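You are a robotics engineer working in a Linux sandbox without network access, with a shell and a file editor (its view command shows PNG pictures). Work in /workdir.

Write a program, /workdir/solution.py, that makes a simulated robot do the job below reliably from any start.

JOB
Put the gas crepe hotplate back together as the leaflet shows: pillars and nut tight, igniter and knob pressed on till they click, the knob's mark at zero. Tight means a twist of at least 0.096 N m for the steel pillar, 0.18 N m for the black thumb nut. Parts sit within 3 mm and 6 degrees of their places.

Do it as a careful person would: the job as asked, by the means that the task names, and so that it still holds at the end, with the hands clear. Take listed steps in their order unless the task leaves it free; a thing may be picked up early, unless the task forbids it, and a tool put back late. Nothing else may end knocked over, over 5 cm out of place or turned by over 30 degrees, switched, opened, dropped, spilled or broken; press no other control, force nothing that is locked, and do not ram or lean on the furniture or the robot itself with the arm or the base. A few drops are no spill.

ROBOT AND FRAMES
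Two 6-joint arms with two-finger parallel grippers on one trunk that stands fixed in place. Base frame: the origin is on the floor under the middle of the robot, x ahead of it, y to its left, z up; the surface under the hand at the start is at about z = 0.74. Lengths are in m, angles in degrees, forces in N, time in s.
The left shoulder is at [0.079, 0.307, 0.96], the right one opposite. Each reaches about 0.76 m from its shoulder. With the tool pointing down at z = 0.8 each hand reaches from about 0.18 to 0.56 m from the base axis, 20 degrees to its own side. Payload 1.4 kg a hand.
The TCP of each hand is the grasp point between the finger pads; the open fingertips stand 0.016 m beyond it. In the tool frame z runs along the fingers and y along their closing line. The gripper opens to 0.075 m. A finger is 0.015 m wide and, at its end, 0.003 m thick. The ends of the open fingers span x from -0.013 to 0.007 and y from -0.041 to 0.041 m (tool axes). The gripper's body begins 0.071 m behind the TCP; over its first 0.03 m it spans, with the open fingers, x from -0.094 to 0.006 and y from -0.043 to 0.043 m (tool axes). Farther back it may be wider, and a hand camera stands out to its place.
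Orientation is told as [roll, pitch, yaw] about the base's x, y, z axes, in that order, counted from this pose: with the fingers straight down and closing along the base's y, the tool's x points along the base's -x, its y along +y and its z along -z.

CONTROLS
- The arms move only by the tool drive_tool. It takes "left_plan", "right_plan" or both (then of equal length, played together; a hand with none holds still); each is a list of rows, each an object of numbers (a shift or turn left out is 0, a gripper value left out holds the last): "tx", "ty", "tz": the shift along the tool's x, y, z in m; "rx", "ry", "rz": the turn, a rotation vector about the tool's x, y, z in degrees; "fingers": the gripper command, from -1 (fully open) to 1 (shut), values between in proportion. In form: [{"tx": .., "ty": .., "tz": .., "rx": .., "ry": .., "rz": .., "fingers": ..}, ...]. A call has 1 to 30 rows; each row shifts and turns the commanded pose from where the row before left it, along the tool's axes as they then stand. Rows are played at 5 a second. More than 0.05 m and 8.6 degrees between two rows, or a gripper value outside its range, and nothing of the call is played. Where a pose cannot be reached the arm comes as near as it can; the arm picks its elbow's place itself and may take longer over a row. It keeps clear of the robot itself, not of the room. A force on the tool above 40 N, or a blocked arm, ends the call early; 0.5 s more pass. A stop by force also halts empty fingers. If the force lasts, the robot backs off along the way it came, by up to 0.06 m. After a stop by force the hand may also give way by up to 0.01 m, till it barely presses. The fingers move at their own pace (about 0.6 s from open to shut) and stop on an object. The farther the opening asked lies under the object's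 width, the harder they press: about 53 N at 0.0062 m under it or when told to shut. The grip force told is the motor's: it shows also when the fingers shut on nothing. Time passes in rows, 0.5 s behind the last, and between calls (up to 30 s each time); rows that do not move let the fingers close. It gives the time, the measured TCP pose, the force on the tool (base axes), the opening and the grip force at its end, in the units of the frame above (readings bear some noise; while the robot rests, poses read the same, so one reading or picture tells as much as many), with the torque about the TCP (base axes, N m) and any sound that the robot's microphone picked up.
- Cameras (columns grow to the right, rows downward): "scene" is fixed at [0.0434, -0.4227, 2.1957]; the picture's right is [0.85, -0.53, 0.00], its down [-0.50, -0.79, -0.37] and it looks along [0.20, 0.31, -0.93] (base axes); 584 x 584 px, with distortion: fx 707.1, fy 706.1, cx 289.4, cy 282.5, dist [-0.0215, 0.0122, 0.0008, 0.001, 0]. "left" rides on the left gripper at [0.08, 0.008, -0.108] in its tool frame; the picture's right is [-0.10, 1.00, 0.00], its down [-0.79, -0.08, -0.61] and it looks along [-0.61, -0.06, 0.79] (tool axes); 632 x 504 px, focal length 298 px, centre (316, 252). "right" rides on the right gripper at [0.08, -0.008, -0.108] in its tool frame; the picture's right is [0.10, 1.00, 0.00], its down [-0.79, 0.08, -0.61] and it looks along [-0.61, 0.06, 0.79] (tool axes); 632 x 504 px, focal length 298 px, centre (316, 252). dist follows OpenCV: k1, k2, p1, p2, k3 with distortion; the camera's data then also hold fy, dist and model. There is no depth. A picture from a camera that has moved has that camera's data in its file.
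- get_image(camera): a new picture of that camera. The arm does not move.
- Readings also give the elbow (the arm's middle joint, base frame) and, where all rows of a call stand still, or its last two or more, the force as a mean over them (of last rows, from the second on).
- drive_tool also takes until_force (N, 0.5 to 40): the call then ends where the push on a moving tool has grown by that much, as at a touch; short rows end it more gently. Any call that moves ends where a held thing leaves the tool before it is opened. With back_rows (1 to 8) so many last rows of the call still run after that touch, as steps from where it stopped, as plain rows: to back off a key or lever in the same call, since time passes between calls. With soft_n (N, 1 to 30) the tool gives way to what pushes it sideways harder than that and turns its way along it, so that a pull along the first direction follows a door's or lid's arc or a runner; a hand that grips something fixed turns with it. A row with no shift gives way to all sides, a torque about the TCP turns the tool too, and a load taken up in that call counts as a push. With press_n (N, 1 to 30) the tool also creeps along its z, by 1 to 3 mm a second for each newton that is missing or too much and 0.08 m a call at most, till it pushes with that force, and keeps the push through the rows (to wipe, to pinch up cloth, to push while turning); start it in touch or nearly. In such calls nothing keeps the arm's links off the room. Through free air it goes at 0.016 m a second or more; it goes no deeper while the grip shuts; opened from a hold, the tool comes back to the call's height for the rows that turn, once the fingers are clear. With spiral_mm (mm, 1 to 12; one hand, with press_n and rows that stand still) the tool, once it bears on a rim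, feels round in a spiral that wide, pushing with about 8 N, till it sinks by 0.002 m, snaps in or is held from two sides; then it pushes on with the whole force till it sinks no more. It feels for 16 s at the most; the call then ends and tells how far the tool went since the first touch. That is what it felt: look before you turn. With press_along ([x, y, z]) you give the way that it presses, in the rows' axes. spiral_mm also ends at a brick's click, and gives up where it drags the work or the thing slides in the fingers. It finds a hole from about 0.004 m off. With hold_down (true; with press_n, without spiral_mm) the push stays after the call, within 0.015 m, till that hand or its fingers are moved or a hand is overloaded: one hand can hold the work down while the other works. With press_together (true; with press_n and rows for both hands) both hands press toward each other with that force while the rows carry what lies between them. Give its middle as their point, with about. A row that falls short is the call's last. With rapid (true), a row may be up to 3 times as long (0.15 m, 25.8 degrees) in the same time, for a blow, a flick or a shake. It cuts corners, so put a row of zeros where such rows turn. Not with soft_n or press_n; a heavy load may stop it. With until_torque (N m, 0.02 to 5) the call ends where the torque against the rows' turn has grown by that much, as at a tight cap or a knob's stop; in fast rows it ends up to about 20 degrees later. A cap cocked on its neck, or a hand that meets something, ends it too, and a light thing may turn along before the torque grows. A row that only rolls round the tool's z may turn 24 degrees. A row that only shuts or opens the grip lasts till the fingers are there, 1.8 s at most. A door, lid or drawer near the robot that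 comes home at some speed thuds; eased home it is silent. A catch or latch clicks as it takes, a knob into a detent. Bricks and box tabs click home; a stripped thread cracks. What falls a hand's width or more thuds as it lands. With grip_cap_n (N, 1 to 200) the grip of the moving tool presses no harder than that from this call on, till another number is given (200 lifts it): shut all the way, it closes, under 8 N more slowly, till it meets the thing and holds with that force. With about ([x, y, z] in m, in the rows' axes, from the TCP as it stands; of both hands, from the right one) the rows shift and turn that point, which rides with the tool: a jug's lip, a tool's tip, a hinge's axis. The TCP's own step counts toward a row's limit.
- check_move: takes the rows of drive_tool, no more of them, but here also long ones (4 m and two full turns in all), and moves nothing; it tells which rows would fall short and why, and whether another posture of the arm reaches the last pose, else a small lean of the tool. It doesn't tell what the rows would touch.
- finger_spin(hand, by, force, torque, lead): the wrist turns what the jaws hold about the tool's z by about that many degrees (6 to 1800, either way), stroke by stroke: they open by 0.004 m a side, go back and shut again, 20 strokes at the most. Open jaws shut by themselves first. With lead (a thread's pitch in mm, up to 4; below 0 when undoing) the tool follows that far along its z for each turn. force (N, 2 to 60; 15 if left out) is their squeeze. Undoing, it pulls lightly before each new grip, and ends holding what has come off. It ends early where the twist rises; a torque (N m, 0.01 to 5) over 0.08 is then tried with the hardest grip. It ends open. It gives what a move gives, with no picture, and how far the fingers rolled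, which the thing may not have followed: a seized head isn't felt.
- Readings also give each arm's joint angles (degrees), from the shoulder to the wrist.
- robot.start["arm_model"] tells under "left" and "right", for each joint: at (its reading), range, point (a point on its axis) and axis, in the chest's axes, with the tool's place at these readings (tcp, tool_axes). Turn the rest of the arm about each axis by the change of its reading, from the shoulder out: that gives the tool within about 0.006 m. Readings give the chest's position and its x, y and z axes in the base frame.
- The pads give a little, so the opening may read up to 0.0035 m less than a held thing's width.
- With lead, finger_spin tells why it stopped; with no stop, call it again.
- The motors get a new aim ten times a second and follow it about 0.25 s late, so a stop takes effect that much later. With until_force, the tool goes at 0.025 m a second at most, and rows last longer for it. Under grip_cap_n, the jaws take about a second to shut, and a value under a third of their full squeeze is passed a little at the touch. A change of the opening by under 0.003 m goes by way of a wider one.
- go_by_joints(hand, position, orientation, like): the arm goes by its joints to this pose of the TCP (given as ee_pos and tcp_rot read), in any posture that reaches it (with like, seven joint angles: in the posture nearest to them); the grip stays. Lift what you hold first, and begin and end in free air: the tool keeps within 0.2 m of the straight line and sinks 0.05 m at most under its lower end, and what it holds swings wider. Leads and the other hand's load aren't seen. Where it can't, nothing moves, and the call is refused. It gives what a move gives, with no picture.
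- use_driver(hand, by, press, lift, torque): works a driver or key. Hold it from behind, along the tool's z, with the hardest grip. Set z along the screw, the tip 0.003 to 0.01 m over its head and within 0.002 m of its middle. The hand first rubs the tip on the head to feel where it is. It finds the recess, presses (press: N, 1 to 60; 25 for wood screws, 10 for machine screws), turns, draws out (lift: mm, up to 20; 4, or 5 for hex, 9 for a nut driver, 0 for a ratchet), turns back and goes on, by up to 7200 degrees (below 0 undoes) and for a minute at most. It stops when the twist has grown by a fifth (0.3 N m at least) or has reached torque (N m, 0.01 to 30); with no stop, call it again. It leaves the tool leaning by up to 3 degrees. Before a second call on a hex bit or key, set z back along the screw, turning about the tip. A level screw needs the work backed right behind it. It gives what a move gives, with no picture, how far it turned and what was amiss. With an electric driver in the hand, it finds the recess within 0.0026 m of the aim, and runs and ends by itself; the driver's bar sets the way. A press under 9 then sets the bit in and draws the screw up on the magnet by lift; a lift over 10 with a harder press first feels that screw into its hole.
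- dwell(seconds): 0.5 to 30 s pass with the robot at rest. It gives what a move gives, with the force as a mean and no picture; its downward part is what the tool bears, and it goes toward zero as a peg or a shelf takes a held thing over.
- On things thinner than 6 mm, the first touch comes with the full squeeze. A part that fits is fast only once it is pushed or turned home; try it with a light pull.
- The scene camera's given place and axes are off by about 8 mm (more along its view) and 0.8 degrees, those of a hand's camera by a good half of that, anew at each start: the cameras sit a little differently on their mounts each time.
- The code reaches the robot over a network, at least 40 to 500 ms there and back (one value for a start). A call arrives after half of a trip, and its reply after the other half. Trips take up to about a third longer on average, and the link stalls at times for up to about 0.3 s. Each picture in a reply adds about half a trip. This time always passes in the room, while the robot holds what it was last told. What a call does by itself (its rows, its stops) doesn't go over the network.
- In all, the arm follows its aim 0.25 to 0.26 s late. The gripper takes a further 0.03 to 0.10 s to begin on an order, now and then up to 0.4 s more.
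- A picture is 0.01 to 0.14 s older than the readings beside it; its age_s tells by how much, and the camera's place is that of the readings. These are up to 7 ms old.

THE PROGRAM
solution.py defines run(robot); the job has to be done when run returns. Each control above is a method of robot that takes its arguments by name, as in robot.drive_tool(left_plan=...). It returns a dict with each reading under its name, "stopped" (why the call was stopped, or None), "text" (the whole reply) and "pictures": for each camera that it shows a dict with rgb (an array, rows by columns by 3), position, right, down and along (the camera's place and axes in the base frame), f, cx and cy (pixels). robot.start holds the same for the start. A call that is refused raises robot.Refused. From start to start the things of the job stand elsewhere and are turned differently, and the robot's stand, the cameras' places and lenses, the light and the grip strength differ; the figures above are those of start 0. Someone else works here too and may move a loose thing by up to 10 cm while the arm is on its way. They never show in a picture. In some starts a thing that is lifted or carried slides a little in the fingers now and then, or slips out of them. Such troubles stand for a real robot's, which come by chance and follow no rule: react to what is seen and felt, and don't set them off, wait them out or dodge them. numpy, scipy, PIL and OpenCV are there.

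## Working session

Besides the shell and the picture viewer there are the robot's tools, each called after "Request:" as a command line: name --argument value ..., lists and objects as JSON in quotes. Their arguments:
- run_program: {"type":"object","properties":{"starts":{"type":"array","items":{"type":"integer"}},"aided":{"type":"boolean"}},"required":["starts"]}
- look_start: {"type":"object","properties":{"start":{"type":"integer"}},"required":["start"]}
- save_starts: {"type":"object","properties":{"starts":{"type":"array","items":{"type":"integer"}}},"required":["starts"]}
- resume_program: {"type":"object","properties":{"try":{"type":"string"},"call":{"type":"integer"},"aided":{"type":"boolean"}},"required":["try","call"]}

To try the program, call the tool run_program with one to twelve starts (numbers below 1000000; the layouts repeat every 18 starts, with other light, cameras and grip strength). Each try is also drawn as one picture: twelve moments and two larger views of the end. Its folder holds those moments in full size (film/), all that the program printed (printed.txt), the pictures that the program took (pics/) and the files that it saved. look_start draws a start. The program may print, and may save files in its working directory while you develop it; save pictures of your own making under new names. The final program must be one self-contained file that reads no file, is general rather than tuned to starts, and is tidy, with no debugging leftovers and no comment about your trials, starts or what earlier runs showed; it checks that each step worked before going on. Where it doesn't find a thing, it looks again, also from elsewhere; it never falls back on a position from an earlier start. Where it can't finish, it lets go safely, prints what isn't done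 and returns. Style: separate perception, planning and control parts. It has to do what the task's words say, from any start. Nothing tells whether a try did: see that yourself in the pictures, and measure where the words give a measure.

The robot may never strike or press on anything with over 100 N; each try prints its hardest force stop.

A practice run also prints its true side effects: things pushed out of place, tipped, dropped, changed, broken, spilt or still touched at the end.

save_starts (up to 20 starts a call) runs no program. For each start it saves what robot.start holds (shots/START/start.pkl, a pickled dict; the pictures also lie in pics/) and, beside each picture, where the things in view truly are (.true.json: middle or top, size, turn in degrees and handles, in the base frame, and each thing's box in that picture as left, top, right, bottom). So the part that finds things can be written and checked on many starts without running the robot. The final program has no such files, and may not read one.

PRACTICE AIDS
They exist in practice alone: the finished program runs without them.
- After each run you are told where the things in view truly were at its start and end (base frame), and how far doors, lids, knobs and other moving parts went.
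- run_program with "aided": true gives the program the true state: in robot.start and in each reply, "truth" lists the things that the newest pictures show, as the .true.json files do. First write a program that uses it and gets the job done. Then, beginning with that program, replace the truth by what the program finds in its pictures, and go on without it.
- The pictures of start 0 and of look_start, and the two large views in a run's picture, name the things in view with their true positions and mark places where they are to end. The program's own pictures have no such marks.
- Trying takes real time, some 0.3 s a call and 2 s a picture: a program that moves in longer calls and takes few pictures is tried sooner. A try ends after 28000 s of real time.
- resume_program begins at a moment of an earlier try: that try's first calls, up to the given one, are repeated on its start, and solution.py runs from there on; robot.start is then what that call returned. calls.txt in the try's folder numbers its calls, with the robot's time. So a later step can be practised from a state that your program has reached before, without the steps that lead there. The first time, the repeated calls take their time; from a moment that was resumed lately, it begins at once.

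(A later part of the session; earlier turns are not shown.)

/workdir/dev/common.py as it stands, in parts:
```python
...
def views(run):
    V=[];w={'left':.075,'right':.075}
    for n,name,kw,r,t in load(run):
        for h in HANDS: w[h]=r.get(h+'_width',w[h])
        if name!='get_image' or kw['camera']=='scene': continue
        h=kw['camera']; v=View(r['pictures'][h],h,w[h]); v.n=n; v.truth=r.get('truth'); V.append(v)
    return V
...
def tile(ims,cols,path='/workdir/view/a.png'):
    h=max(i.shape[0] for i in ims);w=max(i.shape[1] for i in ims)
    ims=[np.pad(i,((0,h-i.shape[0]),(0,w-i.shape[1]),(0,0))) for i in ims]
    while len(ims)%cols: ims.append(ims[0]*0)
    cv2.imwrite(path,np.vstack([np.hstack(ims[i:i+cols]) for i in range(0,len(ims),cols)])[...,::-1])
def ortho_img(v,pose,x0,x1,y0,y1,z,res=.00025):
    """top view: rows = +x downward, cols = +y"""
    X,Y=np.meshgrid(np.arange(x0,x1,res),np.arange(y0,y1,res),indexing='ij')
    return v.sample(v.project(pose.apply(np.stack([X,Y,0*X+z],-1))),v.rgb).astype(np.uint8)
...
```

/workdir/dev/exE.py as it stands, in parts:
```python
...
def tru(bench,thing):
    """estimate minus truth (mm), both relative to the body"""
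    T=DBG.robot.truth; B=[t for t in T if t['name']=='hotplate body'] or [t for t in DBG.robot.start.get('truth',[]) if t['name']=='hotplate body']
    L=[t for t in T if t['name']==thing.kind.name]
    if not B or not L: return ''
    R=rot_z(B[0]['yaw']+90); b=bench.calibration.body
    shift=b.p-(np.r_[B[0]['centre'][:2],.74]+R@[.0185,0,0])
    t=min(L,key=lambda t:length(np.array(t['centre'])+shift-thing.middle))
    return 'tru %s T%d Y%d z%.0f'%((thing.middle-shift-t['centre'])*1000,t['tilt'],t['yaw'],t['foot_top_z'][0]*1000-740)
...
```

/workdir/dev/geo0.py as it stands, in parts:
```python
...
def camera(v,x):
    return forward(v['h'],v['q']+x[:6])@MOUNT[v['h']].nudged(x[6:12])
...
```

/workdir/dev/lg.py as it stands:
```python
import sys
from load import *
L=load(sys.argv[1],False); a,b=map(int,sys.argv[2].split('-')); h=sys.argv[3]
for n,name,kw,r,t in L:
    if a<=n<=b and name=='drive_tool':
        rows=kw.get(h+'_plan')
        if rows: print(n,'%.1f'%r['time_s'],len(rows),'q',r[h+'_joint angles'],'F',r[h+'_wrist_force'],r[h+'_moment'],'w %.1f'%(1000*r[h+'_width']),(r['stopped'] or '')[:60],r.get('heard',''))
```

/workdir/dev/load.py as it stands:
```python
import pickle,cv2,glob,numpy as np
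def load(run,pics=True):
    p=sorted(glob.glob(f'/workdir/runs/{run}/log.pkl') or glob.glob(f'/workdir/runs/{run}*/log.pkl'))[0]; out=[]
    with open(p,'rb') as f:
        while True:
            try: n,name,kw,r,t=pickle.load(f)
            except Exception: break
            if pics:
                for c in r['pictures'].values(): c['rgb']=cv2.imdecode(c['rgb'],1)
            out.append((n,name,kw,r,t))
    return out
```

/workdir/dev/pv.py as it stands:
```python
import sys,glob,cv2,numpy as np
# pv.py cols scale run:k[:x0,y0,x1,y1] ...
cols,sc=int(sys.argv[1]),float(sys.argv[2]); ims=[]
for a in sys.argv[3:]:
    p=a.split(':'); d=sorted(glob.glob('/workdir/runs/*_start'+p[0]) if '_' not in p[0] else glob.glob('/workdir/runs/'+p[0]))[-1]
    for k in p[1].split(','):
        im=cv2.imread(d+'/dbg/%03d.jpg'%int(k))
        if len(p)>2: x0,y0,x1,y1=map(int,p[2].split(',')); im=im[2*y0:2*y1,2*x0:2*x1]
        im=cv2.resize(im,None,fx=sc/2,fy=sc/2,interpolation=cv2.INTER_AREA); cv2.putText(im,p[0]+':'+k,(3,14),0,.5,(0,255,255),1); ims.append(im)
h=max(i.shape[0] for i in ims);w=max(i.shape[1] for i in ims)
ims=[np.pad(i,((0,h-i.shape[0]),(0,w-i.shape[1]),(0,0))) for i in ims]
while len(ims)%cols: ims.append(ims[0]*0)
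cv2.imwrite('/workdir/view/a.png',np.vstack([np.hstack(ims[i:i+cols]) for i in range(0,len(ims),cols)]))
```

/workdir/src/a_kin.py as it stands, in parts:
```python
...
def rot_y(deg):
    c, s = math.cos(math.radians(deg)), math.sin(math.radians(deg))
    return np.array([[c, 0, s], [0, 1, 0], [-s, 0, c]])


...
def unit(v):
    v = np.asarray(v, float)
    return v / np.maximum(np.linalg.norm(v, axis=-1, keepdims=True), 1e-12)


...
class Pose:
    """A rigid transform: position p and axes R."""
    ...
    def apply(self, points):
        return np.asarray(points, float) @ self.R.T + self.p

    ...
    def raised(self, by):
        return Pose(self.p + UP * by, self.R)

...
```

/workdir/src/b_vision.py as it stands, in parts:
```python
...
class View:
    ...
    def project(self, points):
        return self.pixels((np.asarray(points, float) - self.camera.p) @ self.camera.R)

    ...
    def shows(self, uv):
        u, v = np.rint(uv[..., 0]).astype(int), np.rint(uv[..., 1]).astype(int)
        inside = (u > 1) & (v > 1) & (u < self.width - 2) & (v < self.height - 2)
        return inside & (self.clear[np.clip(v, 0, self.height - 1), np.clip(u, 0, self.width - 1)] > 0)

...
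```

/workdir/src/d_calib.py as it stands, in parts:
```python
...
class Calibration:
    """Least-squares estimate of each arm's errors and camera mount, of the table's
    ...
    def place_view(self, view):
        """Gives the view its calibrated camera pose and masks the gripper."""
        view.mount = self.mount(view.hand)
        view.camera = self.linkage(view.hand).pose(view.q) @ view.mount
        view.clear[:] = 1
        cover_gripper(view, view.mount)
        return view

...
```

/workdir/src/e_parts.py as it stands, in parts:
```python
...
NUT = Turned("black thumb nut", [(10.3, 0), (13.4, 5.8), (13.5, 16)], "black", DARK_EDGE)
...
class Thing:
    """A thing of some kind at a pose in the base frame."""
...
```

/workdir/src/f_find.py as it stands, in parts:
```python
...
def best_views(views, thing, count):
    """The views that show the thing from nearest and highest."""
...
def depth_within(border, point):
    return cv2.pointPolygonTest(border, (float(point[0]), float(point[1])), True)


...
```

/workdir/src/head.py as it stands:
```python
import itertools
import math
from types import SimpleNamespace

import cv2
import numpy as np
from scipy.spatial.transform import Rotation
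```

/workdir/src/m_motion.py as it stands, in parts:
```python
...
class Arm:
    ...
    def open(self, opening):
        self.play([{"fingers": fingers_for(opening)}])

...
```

```bash
cd /workdir; grep -A40 "== baking" runs/018_start96/trace.txt | cut -c1-150; echo; grep -A24 "== star" runs/018_start100/trace.txt | cut -c1-150;  grep -A28 "== black" runs/018_start100/trace.txt | cut -c1-150; grep -A8 "== star" runs/018_start90/trace.txt | head -9| cut -c1-150; grep survey runs/018*/trace.txt | cut -c1-250
```

```text
137 339s == baking plate left True cost 0.9 lean 18 [476.6 489.3 741.2] 
139 345s watch 0.72/92 [ 1.1 -0.9  0.3  0.5 -0.1 -0.1] tru [ 0.8 -0.   0.3] T0 Y-82 z0 #19
141 350s watch 0.75/87 [ 0.1  0.7  0.1  0.1 -0.   0.6] tru [0.9 0.6 0.4] T0 Y-82 z0 #20
142 356s down [ 0.6 -0.1  0.6  0.1 -0.2 -0.2] 
143 358s grip 5.4 50.0 
144 358s in hand 0.69/55 [-3.  -0.6 -1.2 -0.6  0.1  0.9] #21
147 368s lifted [-0.4  3.2 -1.6  0.6  0.2  0.1] [-7.6, 0.2, -6.1] 
149 375s in hand 0.68/54 [ 1.9 -0.4 -2.2 -1.  -0.8 -0.7] #22
149 375s sight False drift [0. 0. 0. 0. 0. 0.] part [ 2.9  3.4 28.  -0.3 -0.7 -0.8] tru [-3.9  1.6  3. ] T1 Y-95 z131 
151 380s in hand 0.70/54 [ 1.6  0.2 -0.1 -0.  -0.3 -0.7] #23
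151 380s sight False drift [0. 0. 0. 0. 0. 0.] part [ 2.5  0.6  9.3 -0.  -0.2 -0.9] tru [-4.1  0.7  3.3] T1 Y-95 z113 
152 385s over [0. 0. 0.] [ 0.4  0.3  5.8  0.1 -0.1 -0.1] 
153 388s lower -4.2 [-1.8  0.6 -1.5  0.1  0.2 -0.3]  
154 390s lower -6.0 [-0.8  1.4 -1.3  0.2 -0.1 -0.1]  
158 398s watch 0.72/89 [-0.3 -1.5 -1.8 -0.1 -0.2 -1.6] tru [-2.9 -1.4  2.2] T0 Y-94 z104 #24
158 398s == gas knob left True cost 0.9 lean 10 [283.5 348.7 741.2] 
161 409s watch 0.92/57 [ 0.9 -0.8 -0.1  0.  -0.   0.1] tru [-0.3  0.7 -0.1] T0 Y151 z0 #25
163 414s watch 0.90/57 [-0.3  0.2 -0.1  0.  -0.   0.5] tru [-0.6  1.  -0.2] T0 Y151 z0 #26
164 420s down [-0.6  0.3  0.1 -0.1  0.2 -0.2] 
165 422s grip 34.3 29.6 
166 422s in hand 0.60/35 [ 0.5  0.1 -0.  -0.5  0.1  0.1] #27
167 425s lifted [-1.  -0.8 -1.8  0.  -0.  -0. ] [-0.4, -0.4, -1.8] 
170 439s in hand 0.66/35 [ 0.6 -0.2 -2.2 -0.3  0.6 -0.1] #28
170 439s sight False drift [0. 0. 0. 0. 0. 0.] part [-1.1  0.6 36.   0.8 -0.4  0. ]  
172 444s in hand 0.56/35 [-0.  -0.  -0.1 -0.1  0.2 -0. ] #29
172 444s sight False drift [0. 0. 0. 0. 0. 0.] part [-0.6 -0.1 18.6  0.4  0.  -0.2]  
173 449s over [0. 0. 0.] [ 0.5 -0.8 16.7 -0.1 -0.1 -0. ] 
174 452s lower 6.7 [ 1.3 -0.4 10.8 -0.2 -0.1  0.2]  
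175 454s lower -3.3 [ 0.7  0.5  9.1  0.2 -0.4  0.2]  
176 454s in hand 0.57/35 [ 0.  -0.  -0.  -0.   0.1 -0.1] #30
176 454s sight False drift [0. 0. 0. 0. 0. 0.] part [ 0.7  0.5  9.   0.3 -0.4  0.1]  
178 459s in hand 0.54/35 [-0.   0.  -0.   0.   0.1 -0.1] #31
178 459s sight False drift [0. 0. 0. 0. 0. 0.] part [-0.7  1.4 15.3  0.3  0.1  0.2]  
180 468s over [0. 0. 0.] [ 0.3  0.3 16.6 -0.1 -0.  -0. ] 
181 471s lower 6.6 [ 1.6 -1.  10.7 -0.1 -0.1  0.1]  
182 474s lower -3.4 [ 1.1  0.7  9.2  0.5 -0.6  0.2]  
183 474s in hand 0.73/36 [ 0.8 -0.8 -2.   0.1  0.2  0.8] #32
183 474s sight False drift [0. 0. 0. 0. 0. 0.] part [ 0.   0.8  7.2  0.6 -0.8  1.1]  
185 478s in hand 0.56/36 [ 0.1  0.2  0.2  0.1  0.1 -0.1] #33
185 478s sight False drift [0. 0. 0. 0. 0. 0.] part [ 0.1  0.4 15.4  0.3 -0.   0.1]  
187 486s over [1.6 0.  0. ] [-0.7  0.4 16.5  0.1 -0.  -0.2] 

129 376s == star burner right True cost 1.2 lean 20 [ 349.4 -442.5  740.5] 
131 386s watch 0.84/222 [-0.8 -2.1 -0.2  0.  -0.  -0. ] tru [-4.5 -0.4 -0.7] T0 Y-102 z0 #13
133 392s watch 0.80/211 [ 0.3  0.3 -0.4  0.  -0.   0. ] tru [-4.2 -0.1 -1.1] T0 Y-102 z0 #14
134 398s down [-0.6 -0.2 -0.7 -0.2  0.2 -0.1] 
135 400s grip 34.5 41.5 
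136 400s in hand 0.21/188 [-2.7 -0.2  0.  -0.5 -0.9  0.4] #15
137 405s lifted [  2.3   1.5 -11.6   0.6  -0.8  -0.2] [1.3, 0.0, -6.9] 
140 416s in hand 0.15/186 [-1.9  0.5 -2.5  0.9  1.1  0.7] #16
140 416s sight True drift [-1.1  0.7  0.  -0.9 -0.6  1. ] part [-10.4 -10.   40.7  -4.    0.4   1. ] tru [-2.8  1.4  3.2] T4 Y159 z95 
143 426s in hand 0.11/186 [-0.5 -0.2 -0.3 -0.1  0.1 -0.5] #17
143 426s sight True drift [-1.3  0.5 -0.2 -0.3 -0.7  0.9] part [-1.4 -2.4 38.1  0.5  0.3 -0.2] tru [-1.9  0.2  2.6] T1 Y158 z95 
146 440s over [0. 0. 0.] [-2.9 -1.6 27.  -0.5  1.  -0.1] 
147 443s lower 17.0 [-0.3  1.  18.5  0.2 -0.2  0. ]  
148 446s lower 7.0 [-0.9 -0.5  8.7 -0.2  0.2 -0.1]  
149 449s lower -3.0 [-1.5  0.6  4.1  0.   0.2  0.2]  
150 451s lower -6.0 [-1.4  1.1  4.7  0.3 -0.1  0.1]  
151 451s in hand 0.07/187 [-0.1 -0.1  0.   0.  -0.1  0.7] #18
151 451s sight True drift [ 1.  -3.  -0.5 -0.2  0.2 -0.2] part [ 1.  -2.3  4.4  0.4  0.7 -0.9] tru [-0.4 -1.7  1.9] T1 Y158 z63 
153 458s in hand 0.18/189 [-2.2 -0.2 -0.  -0.5 -1.9 -0.3] #19
153 458s sight True drift [-1.7  0.1 -0.5 -0.5 -0.4  0.9] part [-2.9  2.3 39.  -0.4 -0.9  1. ] tru [-2.6  0.1  2.5] T0 Y159 z98 
154 464s over [0. 0. 0.] [ 0.3  0.2 35.7  0.  -0.1  0.1] 
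155 468s lower 25.7 [-0.6  0.2 24.4  0.1  0.3 -0. ]  
156 470s lower 15.7 [-0.1  0.8 17.9  0.2 -0.1  0.1]  
157 474s lower 5.7 [-1.5 -0.2  9.2 -0.2  0.5 -0. ]  
158 477s lower -4.3 [-0.7 -0.7  4.4 -0.   0.3  0. ]  
180 544s == black thumb nut right True cost 1.8 lean 30 [ 390.2 -304.7  740.5] 
182 553s watch 0.95/40 [-0.5  0.4 -0.1  0.   0.   0. ] tru [-4.3  0.9 -0.1] T0 Y-152 z0 #25
184 559s watch 0.95/42 [-0.1 -0.7 -0.2 -0.   0.   0. ] tru [-4.4  0.2 -0.3] T0 Y-152 z0 #26
186 569s down [-0.4  0.3  0.7 -0.1  0.  -0. ] 
187 572s grip 26.5 26.4 
188 572s in hand 1.00/22 [ 0.   0.1 -0.1 -0.1  0.4 -0. ] #27
189 576s lifted [-2.1 -0.4 -2.9  0.1  0.3 -0.1] [0.1, -0.1, -1.5] 
192 586s in hand 0.91/22 [ 0.1 -0.1 -0.1 -0.4 -0.  -0. ] #28
192 586s sight True drift [-0.6 -0.1 -0.  -0.  -0.1 -0. ] part [-1.  -1.3 39.5 -0.5  0.  -0. ] tru [-3.5  0.5  0.5] T0 Y-142 z119 
195 596s in hand 0.82/22 [ 0.  -0.  -0.   0.   0.1  0. ] #29
195 596s sight True drift [-1.1  0.4 -0.4  0.  -0.1  0. ] part [-0.8  1.1 21.3  0.  -0.1  0.1] tru [-4.3  0.8  0.3] T1 Y-142 z101 
198 610s over [0. 0. 0.] [ 0.3  0.8 19.1  0.  -0.1  0.1] 
199 613s lower 9.1 [ 1.1  1.5 14.2  0.5 -0.5  0.1]  
200 616s lower -0.9 [ 3.   2.  13.8  0.8 -1.1  0. ]  
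201 616s in hand 0.86/21 [ 0.   0.   0.   0.   0.2 -0. ] #30
201 616s sight True drift [-0.4  0.3  0.9  0.1 -0.1 -0. ] part [ 3.7  1.9 15.   0.8 -1.   0. ] tru [-2.9  0.5  1. ] T2 Y-142 z94 
203 621s in hand 0.90/21 [ 0.   0.  -0.  -0.   0.1 -0. ] #31
203 621s sight True drift [-0.8  0.1  0.2  0.  -0.1 -0. ] part [ 0.  -0.8 19.7  0.  -0.   0. ] tru [-3.5 -0.1  0.7] T1 Y-142 z99 
206 634s over [0. 0. 0.] [-1.3  0.9 17.5 -0.   0.1  0.2] 
207 638s lower 7.5 [ 0.8  1.7 14.2  0.3 -0.5  0. ]  
208 641s lower -2.5 [ 1.3  3.3 13.9  0.8 -1.2  0.2]  
209 641s in hand 0.95/21 [ 0.   0.   0.  -0.   0.2 -0. ] #32
209 641s sight True drift [-0.9  0.8  0.8  0.1 -0.1 -0. ] part [ 1.2  4.  14.5  0.8 -1.   0.2] tru [-4.4  1.5  0.5] T2 Y-142 z94 
211 645s in hand 0.88/21 [ 0.  -0.1 -0.  -0.   0.   0. ] #33
211 645s sight True drift [-0.9  0.1 -0.1  0.  -0.   0. ] part [ 0.9 -1.  15.7 -0.2  0.1  0. ] tru [-3.6  0.7  0.7] T0 Y-142 z95 
212 651s over [1.6 0.  0. ] [ 0.6 -0.2 19.3  0.  -0.1 -0.2] 
213 654s lower 9.3 [ 0.9  0.5 14.3  0.1 -0.3  0.2]  
214 657s lower -0.7 [ 2.6  1.9 14.1  0.6 -1.1  0.1]  
215 657s in hand 0.95/21 [-0.  -0.1 -0.1 -0.   0.6  0. ] #34
125 342s == star burner right True cost 0.2 lean 10 [ 453.9 -400.5  739.9] 
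127 351s watch 0.77/238 [-0.5 -1.6 -0.3 -0.  -0.   0. ] tru [-1.4 -0.4 -0.8] T0 Y-59 z0 #13
129 356s watch 0.78/229 [-0.   0.1 -0.2 -0.  -0.  -0. ] tru [-1.4 -0.2 -1. ] T0 Y-59 z0 #14
130 362s down [-0.  -0.4  1.1 -0.2 -0.1  0.1] 
131 364s grip 39.7 42.3 
131 364s !! a star burner is not where it was 
140 384s search star burner 0.13 [ 454.8 -401.6  739.9] 0.0 0.7221520346718134 
140 384s == star burner right True cost 0.2 lean 10 [ 454.8 -401.6  739.9] 
142 392s watch 0.78/235 [-1.3 -0.2 -0.3  0.  -0.   0.1] tru [-1.3 -0.1 -0.8] T0 Y-59 z0 #15
runs/018_start100/trace.txt:75 178s survey 18 table 740.5 [508.5  48.5 740.5] -1.1 lea 0.46 pla 0.61 shi 0.46 bur 0.60 boa 0.67 sle 0.56 nut 0.57 kno 0.56 ign 0.62 pil 0.47 pil 0.45 pil 0.36 cap 0.60 cap 0.57 cap 0.55 cap 0.53 cap 0.51 cap 0.51 
runs/018_start101/trace.txt:66 124s survey 18 table 741.2 [456.9  64.6 741.2] -1.9 lea 0.64 pla 0.58 shi 0.58 bur 0.63 boa 0.56 sle 0.44 nut 0.76 kno 0.49 ign 0.55 pil 0.51 pil 0.47 pil 0.41 cap 0.69 cap 0.65 cap 0.57 cap 0.56 cap 0.49 cap 0.48 
runs/018_start107/trace.txt:82 167s survey 17 table 742.3 [546.2 -86.2 742.3] 2.5 lea 0.50 pla 0.69 shi 0.38 bur 0.52 boa 0.58 sle 0.45 kno 0.49 ign 0.59 pil 0.55 pil 0.52 pil 0.48 cap 0.70 cap 0.66 cap 0.54 cap 0.54 cap 0.54 cap 0.44 
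runs/018_start90/trace.txt:75 166s survey 18 table 739.9 [433.3  64.7 739.9] -2.6 lea 0.59 pla 0.68 shi 0.64 bur 0.65 boa 0.53 sle 0.57 nut 0.84 kno 0.61 ign 0.65 pil 0.60 pil 0.58 pil 0.51 cap 0.61 cap 0.60 cap 0.55 cap 0.49 cap 0.46 cap 0.42 
runs/018_start96/trace.txt:71 118s survey 18 table 741.2 [464.3 183.2 741.2] -2.8 lea 0.56 pla 0.66 shi 0.50 bur 0.53 boa 0.44 sle 0.69 nut 0.73 kno 0.63 ign 0.69 pil 0.45 pil 0.42 pil 0.40 cap 0.68 cap 0.65 cap 0.64 cap 0.58 cap 0.57 cap 0.44 
```

```bash
cd /workdir; sed -i 's/R@\[.0185,0,0\]/R@[.0205,0,0]/' dev/exE.py; grep -A100 "== gas" runs/018_start96/trace.txt | grep -v "in hand\|sight" | tail -n +14| cut -c1-130; echo; for s in 100 101; do grep -A150 "== black" runs/018_start$s/trace.txt | grep -v "in hand\|sight\|^ " | tail -n +6 | head -32 | cut -c1-130 | awk 'NR<=40'; echo; done
```

```text
188 489s lower 6.5 [ 1.5 -1.   9.4 -0.3 -0.3  0. ]  
189 492s lower -3.5 [ 2.2 -0.6  8.8  0.1 -0.6 -0.1]  
193 502s over [-1.6  0.   0. ] [ 0.1 -0.2 16.3 -0.1 -0.1  0.2] 
194 504s lower 6.3 [ 0.7 -0.2  8.9 -0.2 -0.1  0. ]  
195 507s lower -3.7 [ 1.2  0.6  7.   0.  -0.2  0.2]  
199 517s over [0.  1.6 0. ] [-0.3 -0.5 17.2 -0.1  0.  -0.3] 
200 520s lower 7.2 [ 0.2 -0.3  9.   0.   0.1  0.2]  
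201 523s lower -2.8 [ 0.1  0.1  7.8  0.2 -0.1  0.3]  
205 533s over [-0.  -1.6  0. ] [-0.1 -0.5 16.6  0.2  0.1 -0.2] 
206 536s lower 6.6 [ 1.9  0.1  9.9 -0.1 -0.3  0.3]  
207 539s lower -3.4 [ 2.5  0.2  9.3  0.2 -0.6  0.4]  
211 549s over [3. 0. 0.] [ 0.5  0.4 17.  -0.2 -0.1  0.3] 
212 552s lower 7.0 [ 0.9 -0.1  9.7 -0.2 -0.2  0. ]  
213 555s lower -3.0 [ 1.6  0.1  9.1  0.5 -0.7  0.1]  
217 566s over [-3.  0.  0.] [-0.3  0.2 16.1  0.1  0.1 -0.1] 
218 569s lower 6.1 [ 1.5 -0.6  7.  -0.3 -0.3 -0.1]  
219 572s lower -3.9 [ 1.2 -0.5 -1.7 -0.1 -0.4 -0.2]  
220 574s lower -4.0 [ 1.6 -0.2 -1.9 -0.1 -0.4 -0.1]  
221 576s press 2 [-1.8 -0.2 -2.2 -0.   0.2  0.1]  
222 579s press 4 [-2.1 -0.7 -4.  -0.3  0.4 -0. ] snap 
226 586s watch 0.56/54 [ 0.4 -0.  -0.7 -0.   0.1  0. ]  #44

189 576s lifted [-2.1 -0.4 -2.9  0.1  0.3 -0.1] [0.1, -0.1, -1.5] 
198 610s over [0. 0. 0.] [ 0.3  0.8 19.1  0.  -0.1  0.1] 
199 613s lower 9.1 [ 1.1  1.5 14.2  0.5 -0.5  0.1]  
200 616s lower -0.9 [ 3.   2.  13.8  0.8 -1.1  0. ]  
206 634s over [0. 0. 0.] [-1.3  0.9 17.5 -0.   0.1  0.2] 
207 638s lower 7.5 [ 0.8  1.7 14.2  0.3 -0.5  0. ]  
208 641s lower -2.5 [ 1.3  3.3 13.9  0.8 -1.2  0.2]  
212 651s over [1.6 0.  0. ] [ 0.6 -0.2 19.3  0.  -0.1 -0.2] 
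213 654s lower 9.3 [ 0.9  0.5 14.3  0.1 -0.3  0.2]  
214 657s lower -0.7 [ 2.6  1.9 14.1  0.6 -1.1  0.1]  
220 675s over [-1.6  0.   0. ] [ 0.1  0.4 19.6  0.1 -0.   0.2] 
221 678s lower 9.6 [ 1.5 -0.3 14.8  0.2  0.  -0.1]  
222 682s lower -0.4 [ 2.3  0.3 12.7  0.6 -0.7 -0. ]  
228 700s over [0.  1.6 0. ] [-0.2 -0.8 14.8 -0.3  0.1 -0. ] 
229 703s lower 4.8 [ 0.   1.3 12.   0.3 -0.5  0.2]  
230 705s lower -3.0 [ 1.3 -0.6 11.8  0.3 -0.9  0.1]  
234 716s over [-0.  -1.6  0. ] [-0.1  0.4 19.6  0.1 -0.1 -0.1] 
235 719s lower 9.6 [ 0.6  0.5 11.9  0.4 -0.4 -0.1]  
236 722s lower -0.4 [ 0.2  2.8  6.3  0.5 -0.5  0.1]  
237 725s lower -3.0 [ 1.4  1.8  6.5  0.6 -0.6 -0.1]  
241 734s watch 0.31/40 [ 0.8  0.3  2.  -0.1  0.  -0. ] tru [-0.7  0.9 -3. ] T0 Y-135 z88 #40
241 734s !! not seen 
241 734s strokes left 405.0 235.0 19.999999999999993 
244 745s watch 0.00/0 [0. 0. 0. 0. 0. 0.] tru [-1.5  0.7 -5. ] T0 Y-135 z88 #41
244 745s !! a black thumb nut is not where it was 
247 755s strokes left 405.0 235.0 19.999999999999993 
249 761s watch 0.57/37 [ 0.7  0.6  2.7  0.  -0.1 -0. ] tru [-0.8  1.2 -2.3] T0 Y-134 z88 #42
252 770s watch 0.81/40 [ 0.8  1.   2.3 -0.  -0.1 -0. ] tru [-0.7  1.6 -2.7] T0 Y-134 z88 #43
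255 780s watch 0.74/40 [ 0.8  0.9  2.2  0.  -0.   0. ] tru [-0.7  1.6 -2.8] T0 Y-134 z88 #44
257 790s down [ 1.  -0.5  0.8  0.1 -0.2  0. ] 
261 807s stroke 170.0 [-3.  -1.2 -2.5  0.3  0.6 -0.5] 0.00 idle 0.02 0.02 26.1  
265 822s stroke 340.0 [-3.9 -1.4  1.5  0.1  0.6 -0.3] 0.04 idle 0.02 0.05 25.7  

179 488s lifted [-2.7 -0.8 -8.7 -0.2  0.8 -0. ] [-1.1, 0.1, -1.5] 
186 514s over [0. 0. 0.] [ 0.3 -0.3 16.5 -0.2  0.1 -0.1] 
187 517s lower 6.5 [ 0.5  0.3 13.1  0.2 -0.6 -0.1]  
188 520s lower -3.0 [ 1.1  0.2 12.  -0.  -1.1 -0.1]  
194 537s over [0. 0. 0.] [-0.1 -0.1 17.6  0.1 -0.   0. ] 
195 540s lower 7.6 [ 1.4  0.4 13.3  0.4 -0.2  0.1]  
196 543s lower -2.4 [ 1.7  0.6 12.2  0.4 -0.6  0. ]  
200 553s over [1.6 0.  0. ] [ 0.5  0.2 17.9  0.1 -0.1  0.1] 
201 556s lower 7.9 [ 1.2  0.8 13.6  0.5 -0.4 -0. ]  
202 559s lower -2.1 [ 4.5  4.4 12.7  1.4 -1.5 -0. ]  
206 569s over [-1.6  0.   0. ] [ 0.3 -0.8 18.  -0.   0.1 -0.3] 
207 572s lower 8.0 [ 0.2  1.  12.   0.3 -0.3  0.1]  
208 575s lower -2.0 [ 0.   1.1  6.9  0.1 -0.5  0. ]  
212 583s watch 0.14/40 [-0.   0.1 -0.2  0.   0.   0. ] tru [-1.5  0.4 -5.2] T0 Y7 z88 #33
212 583s !! not seen 
212 583s strokes left 432.5 232.5 0.0 
215 597s watch 0.75/40 [ 0.5  0.9  1.   0.   0.1 -0. ] tru [-1.   1.2 -4. ] T0 Y7 z88 #34
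217 603s watch 0.63/40 [ 0.7  0.9  1.4 -0.   0.  -0. ] tru [-0.8  1.2 -3.6] T0 Y7 z88 #35
218 609s down [-0.7  0.4 -1.1  0.2  0.1 -0.1] 
222 627s stroke 200.0 [ 1.1 -0.3 -3.   0.   0.2  0.6] 0.02 idle 0.00 0.03 26.5  
226 641s stroke 400.0 [ 0.6 -0.7 -2.9 -0.2  0.1  0.3] -0.02 idle 0.00 -0.01 27.0  
230 656s stroke 600.0 [ 0.8 -0.  -2.3 -0.   0.4  0.4] 0.02 idle 0.00 0.01 26.0  
234 671s stroke 800.0 [ 1.  -0.7 -1.8  0.   0.1  0.5] 0.06 idle 0.00 0.09 26.6  
238 687s stroke 1000.0 [ 0.9 -0.1 -2.8 -0.2  0.4  0.3] -0.00 idle 0.00 0.01 25.9  
242 702s stroke 1200.0 [ 1.4  0.2 -2.2  0.   0.1  0.4] 0.03 idle 0.00 0.05 26.9  
246 717s stroke 1400.0 [ 1.  -0.  -1.8  0.   0.4  0.5] 0.02 idle 0.00 0.03 25.8  
250 731s stroke 1600.0 [ 1.1  0.2 -2.1  0.1  0.3  0.3] 0.03 idle 0.00 0.04 27.0  
254 746s stroke 1800.0 [ 1.5  0.6 -1.7 -0.   0.4  0.5] 0.03 idle 0.00 0.04 26.3  
258 760s stroke 2000.0 [ 1.1 -0.3 -1.8  0.2  0.6  0.4] 0.01 idle 0.00 0.02 26.6  
262 776s stroke 2200.0 [ 1.2 -0.  -2.3 -0.2  0.6  2. ] 0.23 idle 0.00 0.24 25.9  
266 788s !! the left arm stopped: stopped in row 9 (left hand): the held thing left the tool; the commanded pose is now the measur
269 796s strokes left 432.5 232.5 0.0 
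```

```bash
cd /workdir; for s in 100 101; do grep "stroke \|!!" runs/018_start$s/trace.txt | tail -n +12 | head -9 | cut -c1-120; done; python3 dev/lg.py 018_start101 262-266 left | cut -c1-170; python3 dev/pv.py 3 0.8 100:14,15,16,29 96:23,29; grep -A30 "== blue" runs/018_start101/trace.txt | cut -c1-140 | grep -v "watch\|down"|head -22
```

```text
293 922s stroke 1530.0 [-3.3 -2.2 -0.5 -0.   0.6  0. ] 0.07 idle 0.02 0.08 26.2  
297 937s stroke 1700.0 [-2.6 -3.4  0.6 -0.5  0.  -0. ] -0.01 idle 0.02 -0.01 27.1  
301 951s stroke 1870.0 [-3.2 -1.2  2.3 -0.3  0.4 -0.1] -0.02 idle 0.02 0.0 26.3  
305 965s stroke 2040.0 [-1.7 -2.6  0.6 -0.3 -0.3 -0.1] 0.07 idle 0.02 0.08 25.9  
309 979s stroke 2210.0 [-3.5 -1.5  1.6  0.   0.7  1.6] 0.21 idle 0.02 0.22 26.5  
313 992s !! the left arm stopped: stopped in row 7 (left hand): the held thing left the tool; the commanded pose is now 
326 1034s !! the left arm stopped: stopped in row 10 (left hand): the held thing left the tool; the commanded pose is no
340 1082s !! the left arm stopped: stopped in row 10 (left hand): the held thing left the tool; the commanded pose is no
353 1125s !! the left arm stopped: stopped in row 12 (left hand): the held thing left the tool; the commanded pose is no
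254 746s stroke 1800.0 [ 1.5  0.6 -1.7 -0.   0.4  0.5] 0.03 idle 0.00 0.04 26.3  
258 760s stroke 2000.0 [ 1.1 -0.3 -1.8  0.2  0.6  0.4] 0.01 idle 0.00 0.02 26.6  
262 776s stroke 2200.0 [ 1.2 -0.  -2.3 -0.2  0.6  2. ] 0.23 idle 0.00 0.24 25.9  
266 788s !! the left arm stopped: stopped in row 9 (left hand): the held thing left the tool; the commanded pose is now 
279 834s !! the left arm stopped: stopped in row 9 (left hand): the held thing left the tool; the commanded pose is now 
292 880s !! the left arm stopped: stopped in row 10 (left hand): the held thing left the tool; the commanded pose is now
304 923s !! the left arm stopped: stopped in row 12 (left hand): the held thing left the tool; the commanded pose is now
316 966s !! the left arm stopped: stopped in row 12 (left hand): the held thing left the tool; the commanded pose is now
328 1009s !! the left arm stopped: stopped in row 10 (left hand): the held thing left the tool; the commanded pose is no
262 775.6 18 q [35.8, 47.3, 0.0, 68.4, 63.5, 90.2, -90.7] F [1.2, -2.0, -0.1] [-0.06, -0.11, 0.24] w 25.9  
263 777.6 1 q [35.8, 47.2, 0.0, 68.5, 63.2, 90.4, -92.0] F [3.6, -2.0, -0.1] [0.0, 0.06, 0.02] w 38.9  
264 782.8 17 q [25.6, 47.1, 0.0, 68.9, 63.3, 90.9, 96.9] F [5.9, -2.4, 0.0] [-0.01, 0.11, -0.04] w 38.9  
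265 785.1 1 q [25.6, 47.2, 0.0, 68.9, 63.8, 90.8, 97.2] F [1.3, -1.8, -1.4] [0.0, -0.01, -0.02] w 27.0  
266 788.5 18 q [29.7, 61.2, 0.0, 42.2, 70.3, 90.8, 11.2] F [9.8, -6.1, 0.6] [0.08, 0.07, 0.0] w 0.0 stopped in row 9 (left hand): the held thing left the tool;  
66 124s == blue drip shield right True cost 1.1 lean 8 [ 584.7 -178.9  741.2] 
73 149s grip 4.3 53.3 
74 149s in hand 0.73/78 [-4.7 -2.1 -0.1 -0.3  0.4  2.8] #3
75 154s lifted [-10.4  -1.9 -12.5  -0.5   2.7  -0. ] [-1.7, -0.4, -2.2] 
77 162s in hand 0.71/79 [ 0.   0.2 -0.5  0.2  0.4 -0.2] #4
77 162s sight True drift [-0.7 -1.   0.1 -0.1  0.2  0.1] part [-2.2 -6.4 68.1 -1.6  1.2 -0.1] tru [-1.5 -0.8  1.1] T2 Y90 z104 
80 172s in hand 0.64/79 [-0.  -0.1 -0.2 -0.1  0.   0. ] #5
80 172s sight True drift [-0.7 -0.5  0.  -0.1  0.1  0.1] part [-0.1 -0.2 60.  -0.1  0.2  0.1] tru [-0.6 -0.8  2. ] T0 Y90 z97 
82 183s over [0. 0. 0.] [-0.1 -0.1 57.6 -0.  -0.1 -0.1] 
83 186s lower 47.6 [ 1.   0.2 51.2  0.1 -0.2  0.1]  
84 190s lower 37.6 [-1.5  0.4 37.9 -0.1  0.1  0.2]  
85 193s lower 27.6 [-2.3  0.5 27.  -0.2  0.3  0.3]  
86 196s lower 17.6 [-0.6  0.2 19.4 -0.2  0.2  0.2]  
87 199s lower 7.6 [-1.2  0.5  6.9 -0.1  0.1  0.2]  
88 202s lower -2.4 [-1.3  0.3  0.2 -0.1  0.1  0.1]  
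89 204s lower -6.0 [-1.9  1.  -0.6  0.   0.1  0.2]  
93 213s == copper sleeve right True cost 1.4 lean 10 [ 389.5 -136.8  741.2] 
95 224s !! a copper sleeve is not where it was 
104 247s search copper sleeve 0.13 [ 428.5 -184.   741.2] 0.0 0.7387448883851344 
104 247s == copper sleeve right True cost 1.4 lean 10 [ 428.5 -184.   741.2] 
111 275s grip 23.4 16.0 
112 275s in hand 0.99/18 [-0.6 -0.3  0.  -0.2  0.2 -0. ] #10
```

View /workdir/view/a.png

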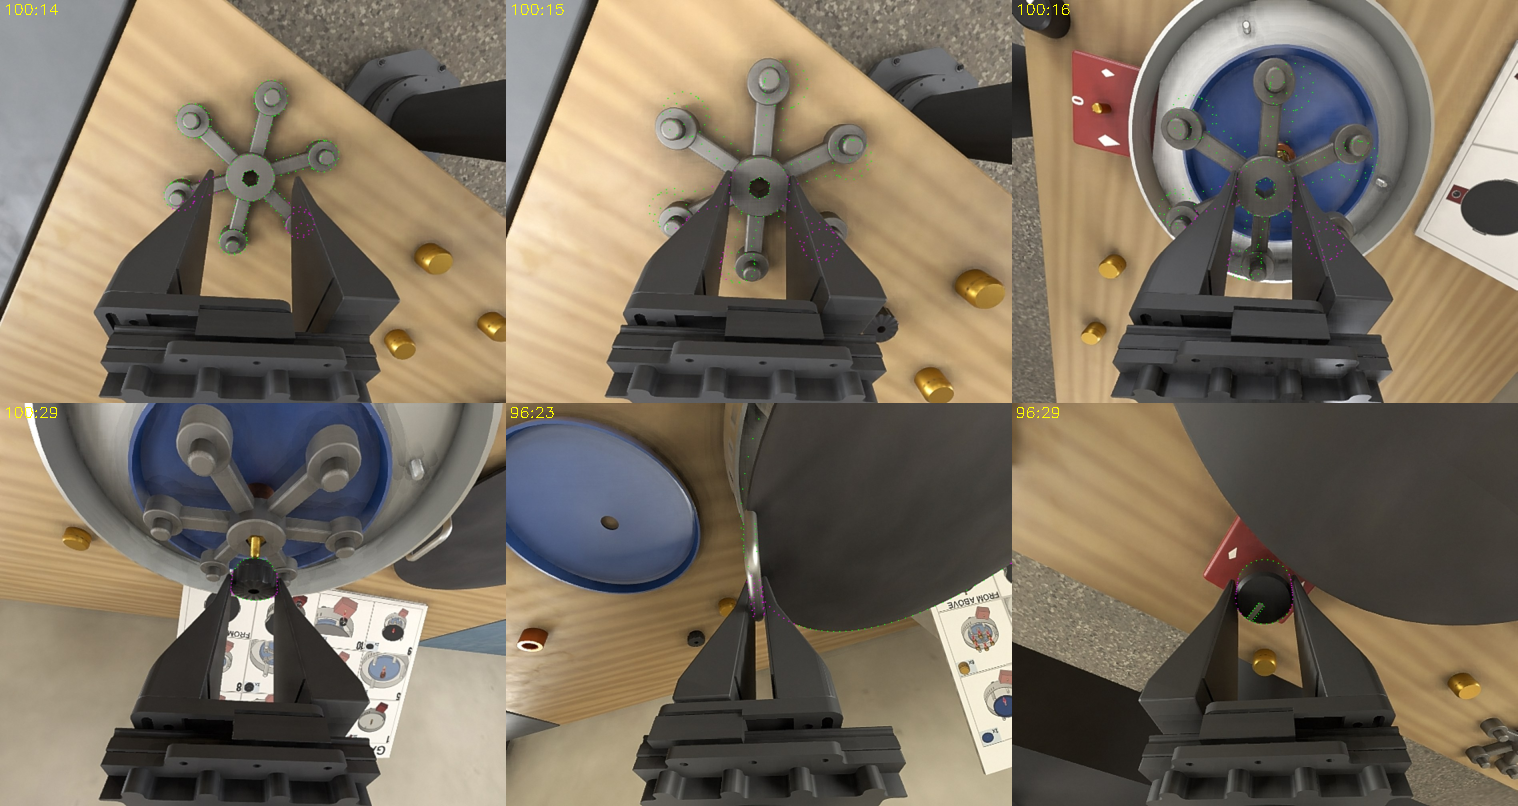

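```bash
cd /workdir/dev; python3 - <<'EOF'
from load import *
for r in ('018_start100','018_start96','017_start83'):
    L=load(r,False); t=np.array([e[4] for e in L]); n=[e[1] for e in L]; d=np.diff(t)
    print(r,'wall %.0f'%(t[-1]-t[0]),{k:'%d x %.1f'%(n.count(k),d[[m==k for m in n[1:]]].mean()) for k in set(n[1:])})
EOF
grep -A24 "== star" ../runs/018_start101/trace.txt | grep "tru\|grip" | cut -c1-140 | sed 's/drift.*tru/tru/'
cat > r2.py <<'EOF'
from common import *
import pickle
d=pickle.load(open('/workdir/runs/018_start107/found.pkl','rb')); C=Calibration(); C.x=d[4]; b=Pose(d[0],d[1])
V=[C.place_view(v) for v in views('018_start107')]
P=np.array([.609,-.541,.748])+(b.p-[.5535,-.082,.74]); W=best_views(V[:45],Thing(NUT,Pose(P)),4); print(len(W),depth_within(d[3],P))
ims=[ortho_img(v,Pose(P),-.08,.08,-.08,.08,0,res=.0008) for v in W]
ims+=[ortho_img(v,b,-.02,.02,-.02,.02,.080,res=.0002) for v in best_views(V[:45],Thing(NUT,b.raised(.08)),2)]
lf=[t for t in d[2] if t[0]=='leaflet'][0]; F=Pose(lf[1],lf[2])@Pose(R=rot_y(-61))
v=max(V,key=lambda v:v.shows(v.project(F.apply([[x,y,0] for x in np.arange(0,.3,.02) for y in np.arange(-.2,.2,.02)]))).mean()*(v.camera.R[:,2]@unit(F.p-v.camera.p)>0))
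tile(ims,6); cv2.imwrite('/workdir/view/b.png',cv2.resize(cv2.imread('/workdir/runs/018_start107/pics/000_scene.png')[:330,280:],None,fx=2,fy=2,interpolation=cv2.INTER_CUBIC))
EOF
python3 r2.py; ls /workdir/view | head -40
```

```text
018_start100 wall 2615 {'get_image': '88 x 2.8', 'drive_tool': '280 x 8.4', 'note': '52 x 0.4'}
018_start96 wall 1694 {'get_image': '78 x 2.4', 'drive_tool': '148 x 10.1', 'note': '44 x 0.3'}
017_start83 wall 1544 {'get_image': '125 x 1.5', 'drive_tool': '380 x 3.5', 'note': '62 x 0.1'}
148 391s watch 0.81/227 [-0.1 -0.5 -0.3  0.  -0.1 -0.1] tru [-2.2 -2.6 -0.8] T0 Y167 z0 #16
150 396s watch 0.82/220 [-0.   0.3 -0.3 -0.  -0.   0. ] tru [-2.3 -2.3 -1.1] T0 Y167 z0 #17
152 404s grip 34.5 41.9 
156 416s sight True tru [2.3 0.  2.4] T3 Y-82 z93 
159 426s sight True tru [ 4.6 -2.7  0.3] T1 Y-82 z106 
169 454s watch 0.18/206 [-0.1  0.2  0.7 -0.1  0.1  1.2] tru [-1.6 -0.4 -0.8] T0 Y-82 z64 #21
171 463s watch 0.91/27 [-0.4  0.1  0.   0.  -0.  -0. ] tru [-0.9 -0.7  0. ] T0 Y4 z0 #22
173 469s watch 0.95/40 [-0.6  0.4 -0.1 -0.   0.   0. ] tru [-1.4 -0.4 -0.1] T0 Y4 z0 #23
177 484s grip 25.8 23.5 
4 0.1368998445434566
a.png
b.png
m0.png
m1.png
m2.png
```

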